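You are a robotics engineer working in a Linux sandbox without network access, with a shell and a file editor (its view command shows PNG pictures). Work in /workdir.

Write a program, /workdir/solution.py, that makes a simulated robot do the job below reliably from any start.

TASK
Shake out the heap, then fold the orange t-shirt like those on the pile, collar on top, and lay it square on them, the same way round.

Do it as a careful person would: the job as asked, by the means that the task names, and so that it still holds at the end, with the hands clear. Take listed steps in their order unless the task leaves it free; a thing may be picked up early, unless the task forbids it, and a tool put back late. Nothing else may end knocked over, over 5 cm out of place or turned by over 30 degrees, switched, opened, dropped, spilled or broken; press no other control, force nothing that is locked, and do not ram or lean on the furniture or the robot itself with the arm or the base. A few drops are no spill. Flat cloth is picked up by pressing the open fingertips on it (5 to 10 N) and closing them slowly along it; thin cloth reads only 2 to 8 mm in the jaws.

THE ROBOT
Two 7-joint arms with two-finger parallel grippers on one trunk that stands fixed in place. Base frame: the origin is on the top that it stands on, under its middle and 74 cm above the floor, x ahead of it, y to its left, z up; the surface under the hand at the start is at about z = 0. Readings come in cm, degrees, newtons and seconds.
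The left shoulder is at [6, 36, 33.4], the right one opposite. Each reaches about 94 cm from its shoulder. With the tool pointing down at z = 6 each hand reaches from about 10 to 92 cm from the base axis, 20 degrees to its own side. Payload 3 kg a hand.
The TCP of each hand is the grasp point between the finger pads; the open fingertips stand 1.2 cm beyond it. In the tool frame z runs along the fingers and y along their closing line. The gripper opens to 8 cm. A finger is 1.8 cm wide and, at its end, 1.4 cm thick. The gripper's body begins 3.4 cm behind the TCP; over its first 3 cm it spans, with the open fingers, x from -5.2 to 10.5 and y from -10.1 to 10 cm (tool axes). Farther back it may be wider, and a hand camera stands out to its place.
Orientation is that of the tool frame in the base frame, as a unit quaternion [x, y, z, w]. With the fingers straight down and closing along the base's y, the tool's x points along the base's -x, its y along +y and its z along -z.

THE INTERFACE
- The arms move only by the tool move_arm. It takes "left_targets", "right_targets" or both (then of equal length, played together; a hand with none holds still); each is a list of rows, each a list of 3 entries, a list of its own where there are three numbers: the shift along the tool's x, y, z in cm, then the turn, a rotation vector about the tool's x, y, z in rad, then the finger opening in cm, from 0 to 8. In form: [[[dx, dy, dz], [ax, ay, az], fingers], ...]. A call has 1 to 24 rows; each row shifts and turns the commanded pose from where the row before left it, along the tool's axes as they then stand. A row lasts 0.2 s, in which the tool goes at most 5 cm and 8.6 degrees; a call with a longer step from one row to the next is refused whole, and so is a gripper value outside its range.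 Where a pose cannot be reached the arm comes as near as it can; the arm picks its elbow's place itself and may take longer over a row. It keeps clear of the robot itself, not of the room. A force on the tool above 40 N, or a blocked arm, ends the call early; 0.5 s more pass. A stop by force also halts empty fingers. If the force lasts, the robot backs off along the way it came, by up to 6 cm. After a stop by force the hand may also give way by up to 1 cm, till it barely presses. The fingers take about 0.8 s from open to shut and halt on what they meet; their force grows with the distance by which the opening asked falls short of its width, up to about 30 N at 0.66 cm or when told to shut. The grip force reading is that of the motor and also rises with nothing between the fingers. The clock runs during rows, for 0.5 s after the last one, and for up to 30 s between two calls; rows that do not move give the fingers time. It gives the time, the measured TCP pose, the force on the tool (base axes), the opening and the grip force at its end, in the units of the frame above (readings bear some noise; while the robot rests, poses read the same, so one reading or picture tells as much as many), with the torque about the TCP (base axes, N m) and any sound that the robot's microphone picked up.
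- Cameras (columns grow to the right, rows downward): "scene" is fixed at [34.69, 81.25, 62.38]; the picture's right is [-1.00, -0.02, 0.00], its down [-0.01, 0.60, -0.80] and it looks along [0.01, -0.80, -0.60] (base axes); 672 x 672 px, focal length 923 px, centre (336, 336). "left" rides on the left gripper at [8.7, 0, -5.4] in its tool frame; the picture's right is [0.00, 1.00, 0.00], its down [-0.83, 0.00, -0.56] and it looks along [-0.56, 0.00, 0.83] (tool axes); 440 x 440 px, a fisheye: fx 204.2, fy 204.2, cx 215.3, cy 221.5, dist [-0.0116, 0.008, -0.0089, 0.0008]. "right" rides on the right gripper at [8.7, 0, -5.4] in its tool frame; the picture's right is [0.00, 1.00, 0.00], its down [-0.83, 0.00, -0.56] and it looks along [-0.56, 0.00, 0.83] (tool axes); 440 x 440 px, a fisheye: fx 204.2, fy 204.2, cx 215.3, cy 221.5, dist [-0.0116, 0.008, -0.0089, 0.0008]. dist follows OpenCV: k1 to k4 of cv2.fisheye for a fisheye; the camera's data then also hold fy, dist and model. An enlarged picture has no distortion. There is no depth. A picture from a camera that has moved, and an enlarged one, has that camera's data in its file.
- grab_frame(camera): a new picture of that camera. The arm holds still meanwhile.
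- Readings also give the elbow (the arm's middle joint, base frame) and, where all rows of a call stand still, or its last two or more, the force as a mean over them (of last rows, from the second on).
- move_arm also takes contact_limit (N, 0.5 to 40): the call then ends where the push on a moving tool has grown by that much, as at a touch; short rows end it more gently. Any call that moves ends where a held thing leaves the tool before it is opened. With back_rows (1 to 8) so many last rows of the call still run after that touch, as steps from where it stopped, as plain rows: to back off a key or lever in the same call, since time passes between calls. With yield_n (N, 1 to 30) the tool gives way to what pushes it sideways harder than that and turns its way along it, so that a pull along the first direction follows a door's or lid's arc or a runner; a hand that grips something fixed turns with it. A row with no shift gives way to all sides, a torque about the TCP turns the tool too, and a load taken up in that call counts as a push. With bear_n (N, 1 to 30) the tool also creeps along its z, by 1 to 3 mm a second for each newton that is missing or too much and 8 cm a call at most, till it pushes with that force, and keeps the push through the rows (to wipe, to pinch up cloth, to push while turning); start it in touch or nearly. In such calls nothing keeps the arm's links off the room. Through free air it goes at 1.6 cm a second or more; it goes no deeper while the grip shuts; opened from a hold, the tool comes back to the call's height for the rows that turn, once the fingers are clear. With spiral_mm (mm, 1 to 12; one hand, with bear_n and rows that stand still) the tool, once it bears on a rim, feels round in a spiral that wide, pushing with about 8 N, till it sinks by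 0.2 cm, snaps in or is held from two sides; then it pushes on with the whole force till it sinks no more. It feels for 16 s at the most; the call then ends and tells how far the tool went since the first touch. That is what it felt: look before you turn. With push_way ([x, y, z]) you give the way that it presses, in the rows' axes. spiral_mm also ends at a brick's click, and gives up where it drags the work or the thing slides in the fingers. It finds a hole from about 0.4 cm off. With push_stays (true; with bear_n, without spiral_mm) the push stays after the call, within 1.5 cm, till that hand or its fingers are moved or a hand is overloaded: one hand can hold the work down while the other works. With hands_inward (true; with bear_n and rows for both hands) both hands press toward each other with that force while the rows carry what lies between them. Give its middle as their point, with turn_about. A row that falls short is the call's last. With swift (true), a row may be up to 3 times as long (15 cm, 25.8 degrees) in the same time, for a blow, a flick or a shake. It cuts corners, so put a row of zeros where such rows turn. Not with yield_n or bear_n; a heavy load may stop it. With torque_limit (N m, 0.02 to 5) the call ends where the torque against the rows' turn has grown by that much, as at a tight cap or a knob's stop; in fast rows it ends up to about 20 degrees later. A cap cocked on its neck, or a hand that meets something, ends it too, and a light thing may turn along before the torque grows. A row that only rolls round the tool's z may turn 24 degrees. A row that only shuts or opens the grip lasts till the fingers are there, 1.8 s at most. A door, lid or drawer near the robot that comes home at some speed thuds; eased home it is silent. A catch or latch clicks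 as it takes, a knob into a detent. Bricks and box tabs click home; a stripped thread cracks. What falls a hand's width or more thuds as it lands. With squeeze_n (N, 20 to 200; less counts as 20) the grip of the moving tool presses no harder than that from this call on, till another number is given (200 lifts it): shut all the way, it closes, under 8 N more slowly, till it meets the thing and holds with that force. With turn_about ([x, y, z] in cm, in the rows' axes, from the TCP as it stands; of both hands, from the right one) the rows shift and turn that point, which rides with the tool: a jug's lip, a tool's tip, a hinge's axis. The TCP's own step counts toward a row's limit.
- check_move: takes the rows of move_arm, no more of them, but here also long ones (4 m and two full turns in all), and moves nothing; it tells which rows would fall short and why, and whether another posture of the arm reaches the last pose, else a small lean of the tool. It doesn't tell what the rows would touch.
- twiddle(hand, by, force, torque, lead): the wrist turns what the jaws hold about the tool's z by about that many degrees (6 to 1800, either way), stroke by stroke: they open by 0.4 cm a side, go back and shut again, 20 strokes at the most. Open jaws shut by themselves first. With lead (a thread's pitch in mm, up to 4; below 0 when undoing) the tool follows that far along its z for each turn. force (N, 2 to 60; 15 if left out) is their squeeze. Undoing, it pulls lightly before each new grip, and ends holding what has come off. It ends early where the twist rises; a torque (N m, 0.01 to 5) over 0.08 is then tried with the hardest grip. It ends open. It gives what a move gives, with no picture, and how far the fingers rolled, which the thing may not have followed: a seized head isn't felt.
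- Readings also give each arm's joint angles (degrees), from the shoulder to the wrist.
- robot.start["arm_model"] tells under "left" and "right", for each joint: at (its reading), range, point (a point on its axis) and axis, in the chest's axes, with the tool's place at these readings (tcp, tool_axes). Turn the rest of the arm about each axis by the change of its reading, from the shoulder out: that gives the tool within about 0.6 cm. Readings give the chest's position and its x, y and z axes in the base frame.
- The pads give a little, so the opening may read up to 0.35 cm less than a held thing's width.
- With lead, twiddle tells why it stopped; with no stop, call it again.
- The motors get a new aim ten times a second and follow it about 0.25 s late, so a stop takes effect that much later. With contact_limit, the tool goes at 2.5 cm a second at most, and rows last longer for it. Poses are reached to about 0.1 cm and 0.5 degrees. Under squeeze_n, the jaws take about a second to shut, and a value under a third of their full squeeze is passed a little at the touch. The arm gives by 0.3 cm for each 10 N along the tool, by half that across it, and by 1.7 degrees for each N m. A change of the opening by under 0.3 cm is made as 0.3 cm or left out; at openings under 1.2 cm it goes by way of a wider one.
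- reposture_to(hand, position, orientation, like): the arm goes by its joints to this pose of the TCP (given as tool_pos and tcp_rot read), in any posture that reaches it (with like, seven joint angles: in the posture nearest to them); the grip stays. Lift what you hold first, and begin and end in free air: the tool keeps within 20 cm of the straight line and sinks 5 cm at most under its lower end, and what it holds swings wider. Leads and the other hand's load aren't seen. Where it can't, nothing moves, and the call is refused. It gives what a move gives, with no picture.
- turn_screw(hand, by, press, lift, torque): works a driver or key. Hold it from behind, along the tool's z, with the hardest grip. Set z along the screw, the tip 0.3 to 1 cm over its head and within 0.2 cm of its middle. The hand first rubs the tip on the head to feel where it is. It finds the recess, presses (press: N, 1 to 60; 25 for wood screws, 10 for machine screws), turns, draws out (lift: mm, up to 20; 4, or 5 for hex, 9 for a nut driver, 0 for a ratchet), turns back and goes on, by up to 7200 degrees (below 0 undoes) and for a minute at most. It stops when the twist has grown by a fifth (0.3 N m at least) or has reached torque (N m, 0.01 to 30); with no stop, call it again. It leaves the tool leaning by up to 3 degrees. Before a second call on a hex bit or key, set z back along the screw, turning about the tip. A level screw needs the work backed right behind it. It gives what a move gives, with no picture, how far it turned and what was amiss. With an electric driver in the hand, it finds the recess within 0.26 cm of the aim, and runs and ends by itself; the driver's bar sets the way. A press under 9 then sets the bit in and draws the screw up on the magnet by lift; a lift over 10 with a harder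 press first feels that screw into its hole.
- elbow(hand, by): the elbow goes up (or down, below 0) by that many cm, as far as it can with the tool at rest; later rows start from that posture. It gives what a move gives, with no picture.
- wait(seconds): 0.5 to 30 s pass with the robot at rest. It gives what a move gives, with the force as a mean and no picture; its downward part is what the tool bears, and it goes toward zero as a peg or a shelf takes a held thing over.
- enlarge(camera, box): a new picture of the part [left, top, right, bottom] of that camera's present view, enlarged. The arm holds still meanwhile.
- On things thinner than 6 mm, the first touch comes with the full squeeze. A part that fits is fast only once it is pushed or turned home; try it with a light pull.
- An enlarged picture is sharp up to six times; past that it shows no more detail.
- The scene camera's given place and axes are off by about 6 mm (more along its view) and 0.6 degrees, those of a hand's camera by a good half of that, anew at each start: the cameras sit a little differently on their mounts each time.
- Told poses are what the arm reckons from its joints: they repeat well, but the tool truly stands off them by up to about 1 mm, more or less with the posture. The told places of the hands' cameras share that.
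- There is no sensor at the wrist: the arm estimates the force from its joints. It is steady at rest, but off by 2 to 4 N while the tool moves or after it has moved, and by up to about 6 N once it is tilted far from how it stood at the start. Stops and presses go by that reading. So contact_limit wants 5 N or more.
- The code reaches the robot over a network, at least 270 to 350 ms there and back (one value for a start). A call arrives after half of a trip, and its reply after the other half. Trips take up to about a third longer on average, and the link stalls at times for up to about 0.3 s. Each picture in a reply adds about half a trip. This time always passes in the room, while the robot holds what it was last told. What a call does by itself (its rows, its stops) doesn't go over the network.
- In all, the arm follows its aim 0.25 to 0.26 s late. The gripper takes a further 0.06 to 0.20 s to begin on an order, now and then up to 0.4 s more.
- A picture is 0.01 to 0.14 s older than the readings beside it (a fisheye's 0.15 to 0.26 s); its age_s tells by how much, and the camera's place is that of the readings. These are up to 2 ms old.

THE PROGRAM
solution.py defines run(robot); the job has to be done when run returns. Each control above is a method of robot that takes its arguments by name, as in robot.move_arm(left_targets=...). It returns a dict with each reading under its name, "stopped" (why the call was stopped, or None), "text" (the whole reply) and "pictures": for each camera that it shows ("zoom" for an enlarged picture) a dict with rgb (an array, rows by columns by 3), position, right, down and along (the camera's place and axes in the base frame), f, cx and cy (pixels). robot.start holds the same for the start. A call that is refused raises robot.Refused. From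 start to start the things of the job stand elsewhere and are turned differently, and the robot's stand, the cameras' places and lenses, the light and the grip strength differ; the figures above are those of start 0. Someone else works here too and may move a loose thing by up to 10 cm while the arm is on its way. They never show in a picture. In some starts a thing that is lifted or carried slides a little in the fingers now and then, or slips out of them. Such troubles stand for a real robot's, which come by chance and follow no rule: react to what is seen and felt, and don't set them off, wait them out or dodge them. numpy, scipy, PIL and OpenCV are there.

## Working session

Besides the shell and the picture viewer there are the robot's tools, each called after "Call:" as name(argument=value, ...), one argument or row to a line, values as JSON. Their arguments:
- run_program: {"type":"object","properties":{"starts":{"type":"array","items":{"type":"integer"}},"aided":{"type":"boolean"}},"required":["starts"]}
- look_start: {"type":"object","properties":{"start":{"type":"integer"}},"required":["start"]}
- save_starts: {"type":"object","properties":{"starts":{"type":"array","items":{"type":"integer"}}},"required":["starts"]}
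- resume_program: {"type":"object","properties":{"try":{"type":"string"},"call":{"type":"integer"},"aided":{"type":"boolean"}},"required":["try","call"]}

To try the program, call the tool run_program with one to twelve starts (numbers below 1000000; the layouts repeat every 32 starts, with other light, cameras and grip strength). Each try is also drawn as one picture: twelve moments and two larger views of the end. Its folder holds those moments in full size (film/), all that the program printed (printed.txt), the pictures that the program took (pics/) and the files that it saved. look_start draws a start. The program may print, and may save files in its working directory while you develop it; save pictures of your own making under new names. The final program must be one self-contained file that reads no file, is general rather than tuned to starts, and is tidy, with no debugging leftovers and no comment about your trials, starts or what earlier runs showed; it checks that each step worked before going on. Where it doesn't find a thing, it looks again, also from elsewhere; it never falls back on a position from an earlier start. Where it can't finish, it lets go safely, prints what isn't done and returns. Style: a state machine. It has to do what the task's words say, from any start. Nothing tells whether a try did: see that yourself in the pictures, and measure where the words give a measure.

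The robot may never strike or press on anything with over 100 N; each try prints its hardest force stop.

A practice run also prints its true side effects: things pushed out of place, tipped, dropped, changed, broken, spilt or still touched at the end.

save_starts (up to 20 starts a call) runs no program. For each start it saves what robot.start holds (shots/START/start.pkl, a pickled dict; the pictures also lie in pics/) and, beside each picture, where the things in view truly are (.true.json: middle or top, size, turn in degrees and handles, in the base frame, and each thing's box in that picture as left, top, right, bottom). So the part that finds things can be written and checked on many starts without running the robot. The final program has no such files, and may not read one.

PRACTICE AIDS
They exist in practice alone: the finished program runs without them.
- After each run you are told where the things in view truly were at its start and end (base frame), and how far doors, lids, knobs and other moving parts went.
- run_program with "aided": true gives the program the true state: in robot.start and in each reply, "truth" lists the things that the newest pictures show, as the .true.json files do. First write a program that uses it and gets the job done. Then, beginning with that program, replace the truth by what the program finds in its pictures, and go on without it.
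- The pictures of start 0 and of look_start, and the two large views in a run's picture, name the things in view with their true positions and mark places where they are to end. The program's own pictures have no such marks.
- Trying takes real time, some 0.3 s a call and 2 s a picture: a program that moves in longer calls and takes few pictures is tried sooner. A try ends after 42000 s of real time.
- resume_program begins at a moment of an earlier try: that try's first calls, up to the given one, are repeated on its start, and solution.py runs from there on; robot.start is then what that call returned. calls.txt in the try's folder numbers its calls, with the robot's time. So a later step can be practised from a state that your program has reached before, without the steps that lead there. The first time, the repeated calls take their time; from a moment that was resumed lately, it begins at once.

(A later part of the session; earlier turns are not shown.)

```bash
cd /workdir && cat src/a_base.py src/b_vision.py
```

```text
"""Shake out the orange t-shirt, fold it, and lay it on the pile of folded shirts.

Lengths are in cm, angles in degrees, places in the robot's base frame.
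"""
from contextlib import suppress
from dataclasses import dataclass, field, replace
from functools import reduce
from itertools import permutations, product, takewhile

import cv2
import numpy as np
from scipy import ndimage
from scipy.spatial.distance import cdist
from scipy.spatial.transform import Rotation

HANDS = ("left", "right")
SIDE = {"left": 1, "right": -1}
OTHER = {"left": "right", "right": "left"}

# The shirt lying flat: distances from its middle line, and down from the collar's points.
SHIRT_LENGTH = 43.0
SHIRT_HALF_WIDTH = 15.6
SHIRT_AREA = 1400.0
SLEEVE_SPAN = 48.0
CUFF_DOWN, CUFF_ASIDE = 13.5, 22.2
ARMPIT_DOWN = 21.0
SUN_DOWN = 13.3         # the yellow sun of the print on its front

PILE_HEIGHT = 4.2
POT_HEIGHT = 10.0
RAILING_HEIGHT = 33.0


class Trouble(Exception):
    """A step did not work out; the shirt has to be looked at again."""


class FellShort(Trouble):
    """An arm could not reach a pose on its way; nothing was touched."""


def vec(*values):
    return np.array(values, float)


def unit(v):
    return np.asarray(v, float) / (np.linalg.norm(v, axis=-1, keepdims=True) + 1e-9)


def square_to(way, v):
    """The part of v that is at right angles to this unit vector."""
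    return v - way * np.sum(v * way, -1, keepdims=True)


def heading(angle):
    return vec(np.cos(np.radians(angle)), np.sin(np.radians(angle)))


def bearing(v):
    return np.degrees(np.arctan2(v[1], v[0]))


def left_of(v):
    return vec(-v[1], v[0])


def leftward(v):
    """This direction or its opposite, whichever points to the robot's left."""
    return v if v[1] >= 0 else -v


def wrapped(angle, period=360.0):
    return (angle + period / 2) % period - period / 2


def at(xy, z):
    return vec(xy[0], xy[1], z)


# ---------------------------------------------------------------- seeing

def project(camera, points):
    """Pixel columns and rows of base-frame points; far outside where they can't be seen."""
    rays = np.asarray(points, float) - camera["position"]
    x, y, z = (rays @ np.asarray(camera[axis]) for axis in ("right", "down", "along"))
    if camera.get("model") == "fisheye":
        radius = np.hypot(x, y) + 1e-9
        angle = np.arctan2(radius, z)
        bent = angle * np.polyval([*camera["dist"][::-1], 1.0], angle ** 2) / radius
        u, v, unseen = camera["f"] * bent * x, camera["fy"] * bent * y, angle > 1.05
    else:
        depth = np.maximum(z, 1e-6)
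        u, v, unseen = camera["f"] * x / depth, camera["f"] * y / depth, z <= 0
    return np.where(unseen, -1e3, u + camera["cx"]), np.where(unseen, -1e3, v + camera["cy"])


class PlanView:
    """A picture redrawn as seen from straight above, true for things at one height.

    Rows run along x, columns along y. Colours are judged against the bare table's.
    """
    SCALE = 6.0

    def __init__(self, picture, height, box, table_colour=None):
        x0, x1, y0, y1 = box
        self.origin = vec(x0, y0)
        self.xs = np.arange(x0, x1, 1 / self.SCALE)
        self.ys = np.arange(y0, y1, 1 / self.SCALE)
        x, y = np.meshgrid(self.xs, self.ys, indexing="ij")
        u, v = project(picture, np.stack([x, y, np.full_like(x, height)], -1))
        rows, columns = picture["rgb"].shape[:2]
        self.seen = (u >= 0) & (v >= 0) & (u <= columns - 1) & (v <= rows - 1)
        self.rgb = cv2.remap(np.ascontiguousarray(picture["rgb"]), u.astype("f4"), v.astype("f4"),
                             cv2.INTER_LINEAR, borderMode=cv2.BORDER_REPLICATE)
        smooth = cv2.GaussianBlur(self.rgb.astype("f4"), (0, 0), 1.0) + 2
        self.table_colour = np.median(smooth[self.seen], 0) if table_colour is None else table_colour
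        self.red, self.green, self.blue = np.moveaxis(np.log(smooth / self.table_colour), -1, 0)

    def orange(self):
        return self.seen & (self.red - self.green > 0.42)

    def yellow(self):
        return self.seen & (self.green - self.blue > 0.55) & (self.red - self.green < 0.42)

    def teal(self):
        return self.seen & (self.green - (self.red + self.blue) / 2 > 0.085) & (self.red < self.green - 0.06)

    def places(self, mask):
        return self.origin + np.argwhere(mask) / self.SCALE

    def pixels(self, places):
        return (np.asarray(places) - self.origin) * self.SCALE

    def blobs(self, mask, least_area):
        """The connected patches of a mask, largest first, without holes or specks."""
        disc = cv2.getStructuringElement(cv2.MORPH_ELLIPSE, (3, 3))
        mask = cv2.morphologyEx(mask.astype("u1"), cv2.MORPH_OPEN, disc)
        mask = cv2.morphologyEx(mask, cv2.MORPH_CLOSE, disc, iterations=2)
        contours, _ = cv2.findContours(mask, cv2.RETR_EXTERNAL, cv2.CHAIN_APPROX_NONE)
        shapes = [Shape(self, contour) for contour in contours
                  if cv2.contourArea(contour) > least_area * self.SCALE ** 2]
        return sorted(shapes, key=lambda shape: -shape.area)


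class Shape:
    """A patch in a plan view, with its outline running anticlockwise in even steps."""
    STEP = 0.25

    def __init__(self, view, contour):
        self.view = view
        self.mask = cv2.drawContours(np.zeros(view.seen.shape, "u1"), [contour], 0, 1, -1) > 0
        self.points = view.places(self.mask)
        self.area = len(self.points) / view.SCALE ** 2
        self.centre = self.points.mean(0)
        line = view.origin + contour[:, 0, ::-1] / view.SCALE
        if cv2.contourArea(line.astype("f4"), oriented=True) < 0:
            line = line[::-1]
        line = ndimage.gaussian_filter1d(line, 1.5, axis=0, mode="wrap")
        line = np.vstack([line, line[:1]])
        run = np.r_[0, np.cumsum(np.linalg.norm(np.diff(line, axis=0), axis=1))]
        even = np.arange(0, run[-1], self.STEP)
        self.outline = np.stack([np.interp(even, run, line[:, k]) for k in (0, 1)], 1)
        inside, outside = ndimage.distance_transform_edt(self.mask), ndimage.distance_transform_edt(~self.mask)
        self.depths = (inside - outside - np.where(self.mask, 0.5, -0.5)) / view.SCALE

    def depth(self, places):
        """How far inside the outline the places lie (below 0: outside)."""
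        pixels = self.view.pixels(places)
        return ndimage.map_coordinates(self.depths, np.atleast_2d(pixels).T, order=1, mode="nearest")

    def along(self, distance):
        """For each outline point, the point that far on along the outline."""
        return np.roll(self.outline, -round(distance / self.STEP), axis=0)

    def turning(self, reach):
        """How sharply the outline bends at each point, judged over that reach; convex is above 0."""
        before, after = self.outline - self.along(-reach), self.along(reach) - self.outline
        cross = before[:, 0] * after[:, 1] - before[:, 1] * after[:, 0]
        return np.degrees(np.arctan2(cross, (before * after).sum(1)))

    def corners(self, reach=3.0, least_turn=45.0):
        """Indices of the outline's convex corners."""
        turning = self.turning(reach)
        peak = ndimage.maximum_filter1d(turning, 2 * round(reach / self.STEP) + 1, mode="wrap")
        return np.flatnonzero((turning >= peak) & (turning > least_turn))

    def inward(self, corner, reach=6.0):
        """The way from a corner into the cloth behind it."""
        return unit(self.points[np.linalg.norm(self.points - corner, axis=1) < reach].mean(0) - corner)

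    def farthest(self, way):
        return self.outline[np.argmax(self.outline @ way)]


@dataclass
class Box:
    """A folded shirt's footprint; forward points to its collar."""
    centre: np.ndarray
    forward: np.ndarray
    length: float
    width: float

    def place(self, ahead, aside):
        return self.centre + ahead * self.forward + aside * left_of(self.forward)

    def local(self, places):
        return (np.asarray(places)[..., :2] - self.centre) @ np.stack([self.forward, left_of(self.forward)], 1)

    def excess(self, places):
        """How far the farthest of these places lies outside the box."""
        return float(np.max(np.abs(self.local(places)) - vec(self.length, self.width) / 2))

    def covers(self, place):
        return self.excess(place) < 0

    def corners(self):
        return np.array([self.place(a * self.length / 2, b * self.width / 2) for a in (1, -1) for b in (1, -1)])


def box_around(shape, forward):
    """The box round a folded shirt, squared up with its two long sides."""
    forward = unit(forward)
    for _ in range(3):
        axes = np.stack([forward, left_of(forward)], 1)
        ahead, aside = ((shape.outline - shape.centre) @ axes).T
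        middle = np.abs(ahead - (ahead.max() + ahead.min()) / 2) < 0.33 * np.ptp(ahead)
        sides = [np.polyfit(ahead[middle & half], aside[middle & half], 1) for half in (aside > 0, aside < 0)]
        (slope_left, left), (slope_right, right) = sides
        forward = unit(forward + (slope_left + slope_right) / 2 * left_of(forward))
    core = np.abs(aside - (left + right) / 2) < 0.4 * (left - right)
    front, back = ahead.max(), np.median(ahead[core & (ahead < 0)])
    centre = shape.centre + axes @ [(front + back) / 2, (left + right) / 2]
    return Box(centre, axes[:, 0], front - back, left - right)


def find_pile(view):
    """The top shirt of the pile. Its collar is at the end where the shoulders cut the corners off."""
    shapes = view.blobs(view.teal(), 250)
    if not shapes:
        return None
    shape = shapes[0]
    _, (a, b), angle = cv2.minAreaRect(shape.outline.astype("f4"))
    axis = heading(angle if a > b else angle + 90)
    ahead = shape.points @ axis
    if np.sum(ahead > ahead.max() - 1.5) > np.sum(ahead < ahead.min() + 1.5):
        axis = -axis
    box = box_around(shape, axis)
    return box if shape.area > 0.85 * box.length * box.width else None


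def table_end(view, axis, way):
    """Where the blue top gives way to wall or floor, going along a base axis (way: 1 or -1)."""
    things = ndimage.binary_dilation(view.orange() | view.teal() | (view.green < -0.9), iterations=4)
    pallor = np.ma.array(2 * (view.red - view.blue) + view.green, mask=things | ~view.seen)
    profile = np.ma.median(pallor, axis=1 - axis).filled(np.nan)[::way]
    places = (view.xs, view.ys)[axis][::way]
    step = np.nan_to_num(profile[10:] - profile[:-10])
    if step.max() < 0.35:
        return None
    first = np.argmax(step > 0.35)
    near = profile[first:first + 22]
    return float(places[first + np.argmax(near > (near[0] + np.nanmedian(near[-6:])) / 2)])


@dataclass
class Hem:
    """A straight, square end as wide as the shirt. up points from it into the shirt."""
    middle: np.ndarray
    up: np.ndarray
    width: float
    error: float = 0.0


def find_hem(shape):
    """The end of the outline that faces the wall and looks most like the hem, if any does."""
    outline, hems = shape.outline, []
    corners = shape.corners(3.0, 40)
    for i in corners:
        for j in corners:
            edge = np.roll(outline, -i, axis=0)[:(j - i) % len(outline) + 1]
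            if not 24 < np.linalg.norm(edge[-1] - edge[0]) < 35 or len(edge) * Shape.STEP > 40:
                continue
            core = edge[10:-10]
            way = np.linalg.svd(core - core.mean(0), full_matrices=False)[2][0]
            way = way * np.sign(way @ (edge[-1] - edge[0]))
            axes = np.stack([way, left_of(way)], 1)
            steps = np.arange(10, 30)
            first, second = ((outline[k % len(outline)] - core.mean(0)) @ axes for k in (i - steps, j + steps))
            if min(first[-1, 1], second[-1, 1]) < 5.0:
                continue
            low, high = np.median(first[:, 0]), np.median(second[:, 0])
            ends = [core.mean(0) + side * way for side in (low, high)]
            error = (np.abs((core - core.mean(0)) @ axes[:, 1]).max() + np.ptp(first[:, 0]) / 2
                     + np.ptp(second[:, 0]) / 2 + abs(high - low - 2 * SHIRT_HALF_WIDTH) / 2
                     + np.maximum(-shape.depth(ends) - 0.8, 0).sum())
            hems.append(Hem((ends[0] + ends[1]) / 2, axes[:, 1], high - low, error))
    return min((hem for hem in hems if hem.error < 4.3 and hem.up[0] < -0.5), key=lambda hem: hem.error, default=None)


@dataclass
class Spread:
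    """The shirt lying straight: the middle between its collar's points, and the way to its hem."""
    top: np.ndarray
    down: np.ndarray
    length: float = SHIRT_LENGTH
    collar_shows: bool = False

    def place(self, down, aside):
        return self.top + np.multiply.outer(down, self.down) + np.multiply.outer(aside, left_of(self.down))

    def local(self, places):
        return ((np.asarray(places) - self.top) @ np.stack([self.down, left_of(self.down)], 1)).T


def find_collar(shape, down):
    """The middle between the collar's two points: a shallow notch at the top end, between sloping shoulders."""
    hull = cv2.convexHull(shape.outline.astype("f4"))[:, 0].astype(float)
    notches = []
    for a, b in zip(hull, np.roll(hull, -1, axis=0)):
        middle, inward = (a + b) / 2, left_of(unit(b - a))
        notch = -shape.depth(middle)[0]
        shoulders = -shape.depth([middle + 8 * way * unit(b - a) for way in (1, -1)])
        if 6.5 < np.linalg.norm(b - a) < 11.5 and inward @ down > 0.9 and 0.25 < notch < 1.8 and shoulders.min() > 0.7:
            notches.append((notch, middle))
    return max(notches, key=lambda found: found[0])[1] if notches else None


def fit_spread(shape, guess, offset=0.0):
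    """Finds the collar, and aims the middle line from there between the sides at the far end.

    offset tells how far the middle between the sides lies to the left of the shirt's own middle.
    """
    collar = find_collar(shape, guess.down)
    down, aside = guess.local(shape.points)
    top = collar
    if collar is None:
        top = guess.place(down.min(), 0 if guess.collar_shows else aside[down < down.min() + 3].mean())
    lower = np.abs(down - down.max() + 6.5) < 3
    end = guess.place(down[lower].mean(), aside[lower].mean() - offset)
    spread = Spread(top, unit(end - top), collar_shows=guess.collar_shows or collar is not None)
    down, aside = spread.local(shape.outline)
    return replace(spread, length=float(np.median(down[down > down.max() - 3])))


def with_print(shape):
    """The shirt with the white of its print, which leaves a bay in the outline where it reaches an edge."""
    hull = cv2.convexHull(np.argwhere(shape.mask)[:, ::-1].astype("i4"))
    within = cv2.fillConvexPoly(np.zeros(shape.mask.shape, "u1"), hull, 1) > 0
    return shape.view.blobs(shape.mask | (within & (shape.view.green > 0.3)), 0)[0]


def find_sun(shape):
    """The middle of the print's yellow sun, if the shirt shows its front."""
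    points = shape.view.places(shape.view.yellow() & ndimage.binary_erosion(shape.mask, iterations=4))
    return np.median(points, 0) if len(points) > 1.5 * PlanView.SCALE ** 2 else None


def far_ends(shape):
    """The two points of the outline that lie farthest apart, the left one first."""
    hull = cv2.convexHull(shape.outline.astype("f4"))[:, 0].astype(float)
    apart = np.linalg.norm(hull[:, None] - hull[None], axis=2)
    ends = hull[list(np.unravel_index(apart.argmax(), apart.shape))]
    return ends[np.argsort(-ends[:, 1])]


def next_ends(shape):
    """For a shirt that was laid out askew: the corner that hung lowest, and the held end farther from it."""
    turning = shape.turning(3.0)
    lowest = shape.outline[np.argmax(0.08 * turning + shape.outline[:, 0])]
    held = max((shape.farthest(vec(-0.8, side)) for side in (1, -1)), key=lambda end: np.linalg.norm(end - lowest))
    return np.array(sorted([lowest, held], key=lambda end: -end[1]))


def flaps(shape):
    """Sharp corners that stand out of the outline, as cuffs do, best first.

    Each comes with the way along its straighter edge and the way from that edge into the cloth.
    """
    sharpness = np.minimum(shape.turning(2.0), shape.turning(4.0))
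    found = []
    for index in shape.corners(2.0, 35):
        corner = shape.outline[index]
        edges = []
        for way in (1, -1):
            run = shape.outline[(index + way * np.arange(2, 28)) % len(shape.outline)]
            along = unit(run[-1] - run[0])
            edges.append((np.abs((run - run[0]) @ left_of(along)).max(), along, way * left_of(along)))
        _, along, inward = min(edges, key=lambda edge: edge[0])
        found.append((sharpness[index] + 3 * np.linalg.norm(corner - shape.centre), corner, along, inward))
    return [flap[1:] for flap in sorted(found, key=lambda flap: -flap[0])]
```

```bash
cd /workdir && cat src/c_motion.py
```

```text
# ---------------------------------------------------------------- moving

UPPER_ARM, FOREARM = 32.7, 39.3
FOREARM_KINK = 12.0     # between the forearm's own axis and the line from elbow to wrist
WRIST_BEHIND_TCP = 20.7
WRIST_OFFSET = 8.8
# The gripper, its camera and the wrist as balls in the tool frame: x, y, z, radius. The first four lie on its axis.
HAND_BALLS = np.array(
    [(0, 0, 0, -2), (0, 0, -6.9, 3.3), (0, 0, -14, 5.2), (0, 0, -WRIST_BEHIND_TCP, 5.5), (0, 0, -25, 5)]
    + [(0, y, -6.9, 3.3) for y in (-7, -3.5, 3.5, 7)]
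    + [(0, y, z, 1.2) for y in (-9.1, 9.1) for z in (-4.7, -9.2)]
    + [(8.5, 0, -5.6, 2.2), (9.7, 0, -4.8, 1.3), (5, 0, -8, 1.8), (5, 0, -13.5, 4.4)]
    + [(-3.1, 0, -5.6, 2.2), (-4.7, 0, -3.9, 0.5)], float)
# The forearm as balls: share of the way from its end to the elbow, offset toward the other arm, radius.
FOREARM_BALLS = np.array([(1, 0, 7), (0.65, 0, 6), (0.33, 5, 5), (0, 8, 5.2), (0, 0, 6)])
BALL_RADII = np.r_[HAND_BALLS[:, 3], FOREARM_BALLS[:, 2]]
# How far apart the balls of the two arms have to stay. The robot itself keeps each forearm's end off the other hand.
BALLS_APART = BALL_RADII[:, None] + BALL_RADII + 1.0
BALLS_APART[-1, :4] = BALLS_APART[:4, -1] = 17.0
# The ways the wrist may lean away from upright, in degrees toward x and toward y.
LEANS = np.array([(a, b) for a in range(-55, 56, 5) for b in range(-55, 56, 5) if np.hypot(a, b) <= 56], float)
LEAN_CHANGE_COSTS = (cdist(LEANS, LEANS) / 9) ** 2
IMPOSSIBLE = 1000.0


def tilt(lean):
    return Rotation.from_rotvec(np.asarray(lean) @ [[0, 1, 0], [-1, 0, 0]], degrees=True).as_matrix()


def upright(yaw):
    """Tool axes for fingers pointing down; at yaw 0 they close along y, the camera toward the robot."""
    c, s = heading(yaw)
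    return np.array([[-c, -s, 0], [-s, c, 0], [0, 0, -1]])


def attitude(yaw, lean):
    return tilt(lean) @ upright(yaw)


TILTS = tilt(LEANS)


def lean_allowance(axes, gap):
    """The shift that lets leaning jaws start as high as upright ones, and press their way down to the same place."""
    drop = float(np.abs(axes[2]) @ [0.9, gap / 2 + 1.4, 1.2]) - 1.2
    up = -axes[:, 2]
    return at(up[:2] * (1.2 + (0.55 + drop) / up[2]), drop)


def arm_balls(hand, place, axes, offset, to_elbow):
    """The centres of an arm's balls. offset points from the wrist to the forearm's end, to_elbow on from there."""
    fingers = axes[..., 2]
    end = place - WRIST_BEHIND_TCP * fingers + WRIST_OFFSET * offset
    ways = np.stack([FOREARM * to_elbow, SIDE[hand] * np.cross(offset, fingers)], -2)
    return np.concatenate([place + HAND_BALLS[:, :3] @ np.swapaxes(axes, -1, -2),
                           end[..., None, :] + FOREARM_BALLS[:, :2] @ ways], -2)


class Linkage:
    """An arm's seven joints, after the robot's own model of it."""
    WEIGHTS = 0.005 * vec(1, 1, 3, 1, 1, 1, 1)

    def __init__(self, start, hand):
        model, chest_axes = start["arm_model"][hand], np.array(start["chest axes"])
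        self.hand = hand
        self.start_joints, self.limits = np.array(model["at"]), np.array(model["range"]).T
        self.points = start["chest position"] + np.array([*model["point"], model["tcp"]]) @ chest_axes
        self.spindles = np.array(model["axis"]) @ chest_axes
        self.tool = (np.array(model["tool_axes"]) @ chest_axes).T

    def pose(self, joints):
        """A point on each joint's axis followed by the TCP, the ways of those axes, and the tool's axes."""
        points, spindles, tool = self.points.copy(), self.spindles.copy(), self.tool
        for k, angle in enumerate(joints - self.start_joints):
            turn = Rotation.from_rotvec(angle * spindles[k], degrees=True).as_matrix()
            points[k:] = points[k] + (points[k:] - points[k]) @ turn.T
            spindles[k:], tool = spindles[k:] @ turn.T, turn @ tool
        return points, spindles, tool

    def balls(self, joints):
        (*_, elbow, end, _, wrist, place), _, tool = self.pose(joints)
        return arm_balls(self.hand, place, tool, unit(square_to(tool[:, 2], end - wrist)), unit(elbow - end))

    def nearest(self, wish, now):
        """The joint angles nearest to wish that leave the tool where it is now; now itself if none are found."""
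        (*_, place), _, tool = self.pose(now)
        joints = wish
        for _ in range(20):
            points, spindles, axes = self.pose(joints)
            errors = np.r_[place - points[-1], 20 * Rotation.from_matrix(tool @ axes.T).as_rotvec()]
            slopes = np.radians(np.c_[np.cross(spindles, points[-1] - points[:-1]), 20 * spindles]).T
            step = np.linalg.lstsq(np.r_[slopes, np.diag(self.WEIGHTS)], np.r_[errors, self.WEIGHTS * (wish - joints)],
                                   rcond=None)[0]
            joints = np.clip(joints + step / max(1, np.abs(step).max() / 15), *self.limits)
        return joints if np.linalg.norm(errors) < 0.3 else now

    def untwisted(self, now):
        """The posture for the same tool pose with the rolls of upper arm and forearm taken out: the elbow is up."""
        joints = now
        for _ in range(2):
            swing, lift, upper_roll, elbow, fore_roll, bend, tool_roll = joints
            joints = self.nearest(vec(wrapped(swing + upper_roll), lift * heading(upper_roll)[0], 0, elbow, 0,
                                      max(bend * heading(fore_roll)[0], 25), tool_roll + fore_roll), now)
        return joints


@dataclass
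class Aim:
    """Where a hand is to be. It leans as asked if there is room.

    With exact, it is about to pinch: its fingertips are to meet the cloth where those of upright jaws would.
    drift then shifts it while it closes, so that one finger moves less than the other.
    """
    place: np.ndarray
    yaw: float
    gap: float
    lean: tuple = (0.0, 0.0)
    exact: bool = False
    drift: np.ndarray = None

    def to(self, place, **changes):
        return replace(self, place=np.asarray(place, float), **{"exact": False, **changes})

    def part_way(self, goal, share):
        return replace(goal, place=self.place + share * (goal.place - self.place),
                       yaw=self.yaw + share * (goal.yaw - self.yaw),
                       gap=self.gap + share * (goal.gap - self.gap),
                       exact=goal.exact and (self.exact or share == 1))


@dataclass
class Room:
    """What the hands have to keep clear of. Until they are seen, the bounds lie close."""
    shoulders: dict
    wall: float = 48.0
    left: float = 52.0
    right: float = -58.0
    pile: Box = None
    pots: list = field(default_factory=list)

    def clearance(self, points):
        x, y, z = np.moveaxis(points, -1, 0)
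        gaps = [self.wall - x, y - self.right, np.maximum(self.left - y, z - RAILING_HEIGHT),
                np.hypot(x, y) - 5.5]
        gaps += [np.maximum(np.hypot(x - s[0], y - s[1]), z - s[2]) - 10.0 for s in self.shoulders.values()]
        gaps += [np.maximum(np.hypot(x - p[0], y - p[1]) - 6.5, z - POT_HEIGHT) for p in self.pots]
        if self.pile:
            beyond = np.abs(self.pile.local(points)) - vec(self.pile.length, self.pile.width) / 2
            gaps.append(np.maximum(np.maximum(beyond[..., 0], beyond[..., 1]) - 1.0, z - PILE_HEIGHT))
        return reduce(np.minimum, gaps)

    def arm(self, hand, place, axes):
        """For one or many attitudes of a hand, with the elbow up: the centres of the arm's balls,
        how far the arm is stretched, and how far the wrist is bent down."""
        shoulder, fingers = self.shoulders[hand], axes[..., 2]
        wrist = place - WRIST_BEHIND_TCP * fingers
        offset = homeward = unit(square_to(fingers, shoulder - wrist))
        for _ in range(2):
            end = wrist + WRIST_OFFSET * offset
            stretch = np.linalg.norm(end - shoulder, axis=-1, keepdims=True)
            out = (end - shoulder) / stretch
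            up = unit(square_to(out, vec(0, 0, 1)))
            dip = np.arccos(np.clip((FOREARM ** 2 + stretch ** 2 - UPPER_ARM ** 2) / (2 * FOREARM * stretch), -1, 1))
            to_elbow, along = (np.sin(a) * up - np.cos(a) * out for a in (dip, dip + np.radians(FOREARM_KINK)))
            slant = square_to(fingers, along)
            bend = np.sum(slant * homeward, -1, keepdims=True)
            offset = unit(slant + (np.abs(bend) - bend + 0.1) * homeward)
        return (arm_balls(hand, place, axes, offset, to_elbow), stretch[..., 0],
                np.degrees(np.arctan2(bend[..., 0], -np.sum(along * fingers, -1))))

    def strain(self, hand, step, other_axes=None):
        """For each lean of a hand, how bad it is at this step: too close to things, or near the arm's limits.

        While the other hand's axes are not settled, this one only goes half the way to make room for it.
        """
        aim, other, settled = step[hand], step[OTHER[hand]], other_axes is not None
        axes = TILTS @ upright(aim.yaw)
        balls, stretch, bend = self.arm(hand, aim.place, axes)
        other_balls = self.arm(OTHER[hand], other.place, other_axes if settled else attitude(other.yaw, other.lean))[0]
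        apart = cdist(balls.reshape(-1, 3), other_balls).reshape(len(LEANS), *BALLS_APART.shape)
        apart = (apart - BALLS_APART).min((1, 2))
        # A pinching hand sinks a little more, but the table's height is known well.
        height = (balls[..., 2] - BALL_RADII).min(1)
        height = 4 * (height - 1.2) if aim.exact else height - 0.4
        room = np.minimum((self.clearance(balls) - BALL_RADII).min(1), height)
        room = np.minimum(room, apart) if settled else room
        wrist = aim.place - WRIST_BEHIND_TCP * axes[..., 2]
        out = (wrist - self.shoulders[hand])[:, :2]
        # The last joint's angle is read off the forearm's end as the tool sees it; the yaw tells the whole turns.
        rough = aim.yaw - bearing(out.T)
        twist = SIDE[hand] * (rough + wrapped(bearing(np.einsum("nij,ni->jn", axes, balls[:, -1] - wrist)) - rough))
        slope = np.degrees(np.abs(np.arcsin(axes[:, 2, 1]) - np.arcsin(attitude(aim.yaw, aim.lean)[2, 1])))

        def over(value, limit, scale):
            return (np.maximum(value - limit, 0) / scale) ** 2

        astray = np.linalg.norm(LEANS - aim.lean, axis=1)
        cost = over(slope, 0, 3.0) + over(astray, 6, 6.0) if aim.exact else over(-bend, -10, 2.5)
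        cost += ((astray / 20) ** 2 + over(-room, -1.6, 0.4) + over(-apart, -1.6, 6.0)
                 + over(-stretch, -28, 2.0) + over(stretch, 66.5, 0.8) + over(-np.linalg.norm(out, axis=1), -24, 2.5)
                 + over(-bend, -28, 10.0) + over(np.abs(twist + 45), 130, 8.0))
        return cost + IMPOSSIBLE * ((room < 0.3) | (stretch < 22.5) | (stretch > 70.3) | (np.abs(twist + 45) > 158))

    def effort(self, steps):
        """How hard these steps would be, the hands leaning as suits them best."""
        totals = []
        for step in steps:
            axes, costs = {}, {}
            for hand in ("left", "right", "left"):
                cost = self.strain(hand, step, axes.get(OTHER[hand]))
                costs[hand], axes[hand] = cost.min(), attitude(step[hand].yaw, LEANS[cost.argmin()])
            totals.append(sum(costs.values()))
            if totals[-1] >= IMPOSSIBLE:
                break
        return max(totals) + 0.3 * np.mean(totals)


def smoothest_leans(costs, first_lean):
    """The run of leans with the least cost and change, and the worst cost on the way."""
    total = costs[0] + (np.linalg.norm(LEANS - first_lean, axis=1) / 9) ** 2
    came_from = []
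    for cost in costs[1:]:
        options = LEAN_CHANGE_COSTS + total
        came_from.append(options.argmin(1))
        total = options[np.arange(len(LEANS)), came_from[-1]] + cost
    chosen = [total.argmin()]
    for back in reversed(came_from):
        chosen.insert(0, back[chosen[0]])
    return LEANS[chosen], max(cost[k] for cost, k in zip(costs, chosen))


class Arms:
    """Moves both hands along steps given in the base frame, and takes their pictures."""

    def __init__(self, robot):
        self.robot = robot
        self.readings = start = robot.start
        self.linkages = {h: Linkage(start, h) for h in HANDS}
        self.room = Room({h: self.linkages[h].points[1] for h in HANDS})
        self.aims = {h: Aim(self.place(h), 0.0, 8.0) for h in HANDS}
        self.adopt_readings()
        self.mounts = {h: self.in_tool_frame(h, start["pictures"][h]) for h in HANDS}

    def place(self, hand):
        return np.array(self.readings[f"{hand}_tool_pos"])

    def axes(self, hand):
        return Rotation.from_quat(self.readings[f"{hand}_tcp_rot"]).as_matrix()

    def gap(self, hand):
        return self.readings[f"{hand}_finger_gap"]

    def joints(self, hand):
        return np.array(self.readings[f"{hand}_joint angles"])

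    def lean(self, hand):
        up = -self.axes(hand)[:, 2]
        return unit(up[:2]) * np.degrees(np.arccos(np.clip(up[2], -1, 1)))

    def adopt_readings(self):
        """Takes the measured poses as the present aims."""
        for hand, aim in self.aims.items():
            turn = attitude(aim.yaw, self.lean(hand)).T @ self.axes(hand)
            self.aims[hand] = aim.to(self.place(hand), yaw=aim.yaw - bearing(turn[:, 0]))

    def in_tool_frame(self, hand, picture):
        mount = {key: value for key, value in picture.items() if key != "rgb"}
        mount["position"] = self.axes(hand).T @ (picture["position"] - self.place(hand))
        mount.update({key: self.axes(hand).T @ picture[key] for key in ("right", "down", "along")})
        return mount

    def camera(self, hand):
        camera = dict(self.mounts[hand])
        camera.update({key: self.axes(hand) @ camera[key] for key in ("position", "right", "down", "along")})
        camera["position"] = camera["position"] + self.place(hand)
        return camera

    def picture(self, hand, places=None):
        """The hand camera's whole picture, or an enlargement that holds these places."""
        if places is not None:
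            u, v = project(self.camera(hand), places)
            half = max(np.ptp(u), np.ptp(v)) / 2 + 4
            column, row = (u.min() + u.max()) / 2, (v.min() + v.max()) / 2
            box = np.round([column - half, row - half, column + half, row + half]).astype(int)
            if box.min() >= 0 and box.max() <= 440 and half < 150:
                return self.robot.enlarge(camera=hand, box=box.tolist())["pictures"]["zoom"]
        return self.robot.grab_frame(camera=hand)["pictures"][hand]

    def track(self, steps, speed):
        """Cuts the steps into rows. A step may give a number of rows under "rows"."""
        last, rows = dict(self.aims), []
        for step in steps:
            goal = {hand: step.get(hand, last[hand]) for hand in HANDS}
            need = max(max(np.linalg.norm(goal[h].place - last[h].place) / speed,
                           abs(goal[h].yaw - last[h].yaw) / max(2 * speed, 12)) for h in HANDS)
            count = max(step.get("rows", 1), int(np.ceil(need - 1e-6)))
            rows += [{h: last[h].part_way(goal[h], (k + 1) / count) for h in HANDS} for k in range(count)]
            last = goal
        return rows

    def leans_for(self, hand, rows, other_axes):
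        """One hand's tool axes for each row, and the worst cost on the way."""
        costs = [self.room.strain(hand, row, other_axes and other_axes[k]) for k, row in enumerate(rows)]
        # A hand that starts in a tight spot must still be able to leave it.
        for row, cost in zip(rows, costs):
            if cost.min() < IMPOSSIBLE or np.linalg.norm(row[hand].place - self.place(hand)) > 6:
                break
            cost -= IMPOSSIBLE
        leans, worst = smoothest_leans(costs, self.lean(hand))
        return [attitude(row[hand].yaw, lean) for row, lean in zip(rows, leans)], worst

    def plan(self, rows, hands):
        """Tool axes for each row of the moving hands, so that they keep clear of the room and each other."""
        for order in permutations(hands):
            axes, worst = {h: [self.axes(h)] * len(rows) for h in HANDS if h not in hands}, {}
            for hand in order + order[:-1]:
                axes[hand], worst[hand] = self.leans_for(hand, rows, axes.get(OTHER[hand]))
            if max(worst.values()) < IMPOSSIBLE:
                return axes
        raise Trouble(f"the {max(worst, key=worst.get)} hand has no room for its next move")

    def poses_for(self, rows, axes, longest_turn):
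        """Each hand's present pose and those to come, as place, axes and aim. Rows that turn too far are split."""
        poses = {hand: [(self.place(hand), self.axes(hand), self.aims[hand])] for hand in axes}
        for k, row in enumerate(rows):
            turns = {h: Rotation.from_matrix(poses[h][-1][1].T @ axes[h][k]).as_rotvec() for h in axes}
            parts = max(1, int(np.ceil(np.degrees(max(map(np.linalg.norm, turns.values()))) / longest_turn)))
            for hand, run in poses.items():
                aim, (place, start_axes, _) = row[hand], run[-1]
                if aim.exact:
                    aim = aim.to(aim.place + lean_allowance(axes[hand][k], aim.gap))
                run += [(place + share * (aim.place - place),
                         start_axes @ Rotation.from_rotvec(share * turns[hand]).as_matrix(), aim)
                        for share in np.arange(1, parts + 1) / parts]
        return poses

    def move(self, steps, speed=4.6, keep_lean=False, mind_elbows=False, **options):
        """Goes through the steps, each a dict of hand to Aim; speed is in cm a row."""
        hands = [hand for hand in HANDS if any(hand in step for step in steps)]
        rows = self.track(steps, speed)
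        axes = {h: [self.axes(h)] * len(rows) for h in hands} if keep_lean else self.plan(rows, hands)
        poses = self.poses_for(rows, {h: axes[h] for h in hands}, 25.0 if "swift" in options else 8.4)
        while len(poses[hands[0]]) > 1:
            # A twisted arm may swing its elbow out wide, so it goes in short stages and is set right on the way.
            stage = 3 if mind_elbows and max(map(self.twist, hands)) > 25 else 24
            self.send({hand: run[:stage + 1] for hand, run in poses.items()}, options)
            poses = {hand: run[stage:] for hand, run in poses.items()}
            if mind_elbows:
                self.raise_elbows()

    def send(self, poses, options):
        """One call of the robot, which takes each hand from the first of its poses through the others."""
        targets = {f"{hand}_targets": [
            [(axes.T @ (next_place - place)).tolist(), Rotation.from_matrix(axes.T @ next_axes).as_rotvec().tolist(),
             float(aim.gap)] for (place, axes, _), (next_place, next_axes, aim) in zip(run, run[1:])]
            for hand, run in poses.items()}
        try:
            self.readings = self.robot.move_arm(**targets, **options)
            reason = self.readings["stopped"]
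        except self.robot.Refused as refusal:
            reason = str(refusal)
        self.aims.update({hand: run[-1][2] for hand, run in poses.items()})
        short = max(np.linalg.norm(self.place(hand) - run[-1][0]) for hand, run in poses.items())
        if reason or short > 1.5 or "bear_n" in options:
            self.adopt_readings()
        if reason:
            raise Trouble(reason)
        if short > 2.5 and "bear_n" not in options:
            raise FellShort("a hand did not get to its place")

    def twist(self, hand):
        """How far an arm's shoulder or forearm is turned from the posture with the elbow up."""
        now = self.joints(hand)
        return np.abs((self.linkages[hand].untwisted(now) - now) * [1, 0, 1, 0, 0.3, 0, 0]).max()

    def has_room_to_turn(self, hand, goal):
        """Whether the arm can go to these joint angles without its hand straying or anything coming close."""
        way = np.array([self.linkages[hand].balls(joints) for joints in np.linspace(self.joints(hand), goal, 9)])
        other = self.linkages[OTHER[hand]].balls(self.joints(OTHER[hand]))
        apart = (np.linalg.norm(way[:, :, None] - other, axis=-1) - BALLS_APART).min(-1)
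        room = np.minimum(np.minimum(self.room.clearance(way), way[..., 2]) - BALL_RADII, apart + 2)
        tcp, elbow = way[:, 0], way[:, len(HAND_BALLS)]
        sinks = tcp[:, 2].min() < min(tcp[0, 2] - 0.5, 12) or elbow[-1, 2] < elbow[0, 2] - 1
        strays = np.linalg.norm(tcp - tcp[0], axis=1).max() > (8 if self.gap(hand) > 1.5 else 1.5)
        return (room > np.minimum(room[0] - 0.3, 2.0)).all() and not sinks and not strays

    def raise_elbows(self):
        """Brings arms that have wandered into twisted postures back, in several turns where room is short."""
        for hand in HANDS * 3:
            if self.twist(hand) < 14:
                continue
            linkage, now = self.linkages[hand], self.joints(hand)
            best = linkage.untwisted(now)
            goals = [linkage.nearest(now + share * (best - now), now) for share in (1, 0.6, 0.3)]
            goals = [goal for goal in goals if np.abs(goal - now).max() > 8 and self.has_room_to_turn(hand, goal)]
            if goals:
                with suppress(self.robot.Refused):
                    self.readings = self.robot.reposture_to(
                        hand=hand, position=self.place(hand).tolist(), orientation=self.readings[f"{hand}_tcp_rot"],
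                        like=goals[0].tolist())

    def pinch(self, grips, force=7.0):
        """Comes down open on the cloth, presses, and closes along it. Gives the thickness in each pair of jaws."""
        self.move([{**{h: grip.to(grip.place + [0, 0, height], exact=height < 2) for h, grip in grips.items()},
                    "rows": rows} for height, rows in ((4.5, 1), (1.4, 1), (0, 2))])
        # What an arm reads while it still hovers counts toward the press without being one, and so does a lean.
        ups = {hand: -self.axes(hand)[:, 2] for hand in grips}
        force = max(float((force + np.clip(up @ self.readings[f"{hand}_contact_force"] - 1, 0, 2.5)) / up[2])
                    for hand, up in ups.items())
        self.move([{**{h: self.aims[h].to(self.place(h)) for h in grips}, "rows": 7}], keep_lean=True, bear_n=force)
        pressed = {h: self.aims[h] for h in grips}
        closing = [{h: replace(aim, gap=0.0) for h, aim in pressed.items()}]
        if all(grip.drift is not None for grip in grips.values()):
            closing = [{**{h: aim.to(aim.place + at(share * grips[h].drift, rise), gap=aim.gap * (1 - share))
                           for h, aim in pressed.items()}, "rows": rows}
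                       for share, rise, rows in ((0.7, 0, 4), (1, 0.5, 2))]
        try:
            self.move([{**pressed, "rows": 2}, *closing], keep_lean=True, bear_n=force)
        except Trouble:
            if max(self.gap(hand) for hand in grips) > 1.3:
                raise
        return {hand: self.gap(hand) for hand in grips}
```

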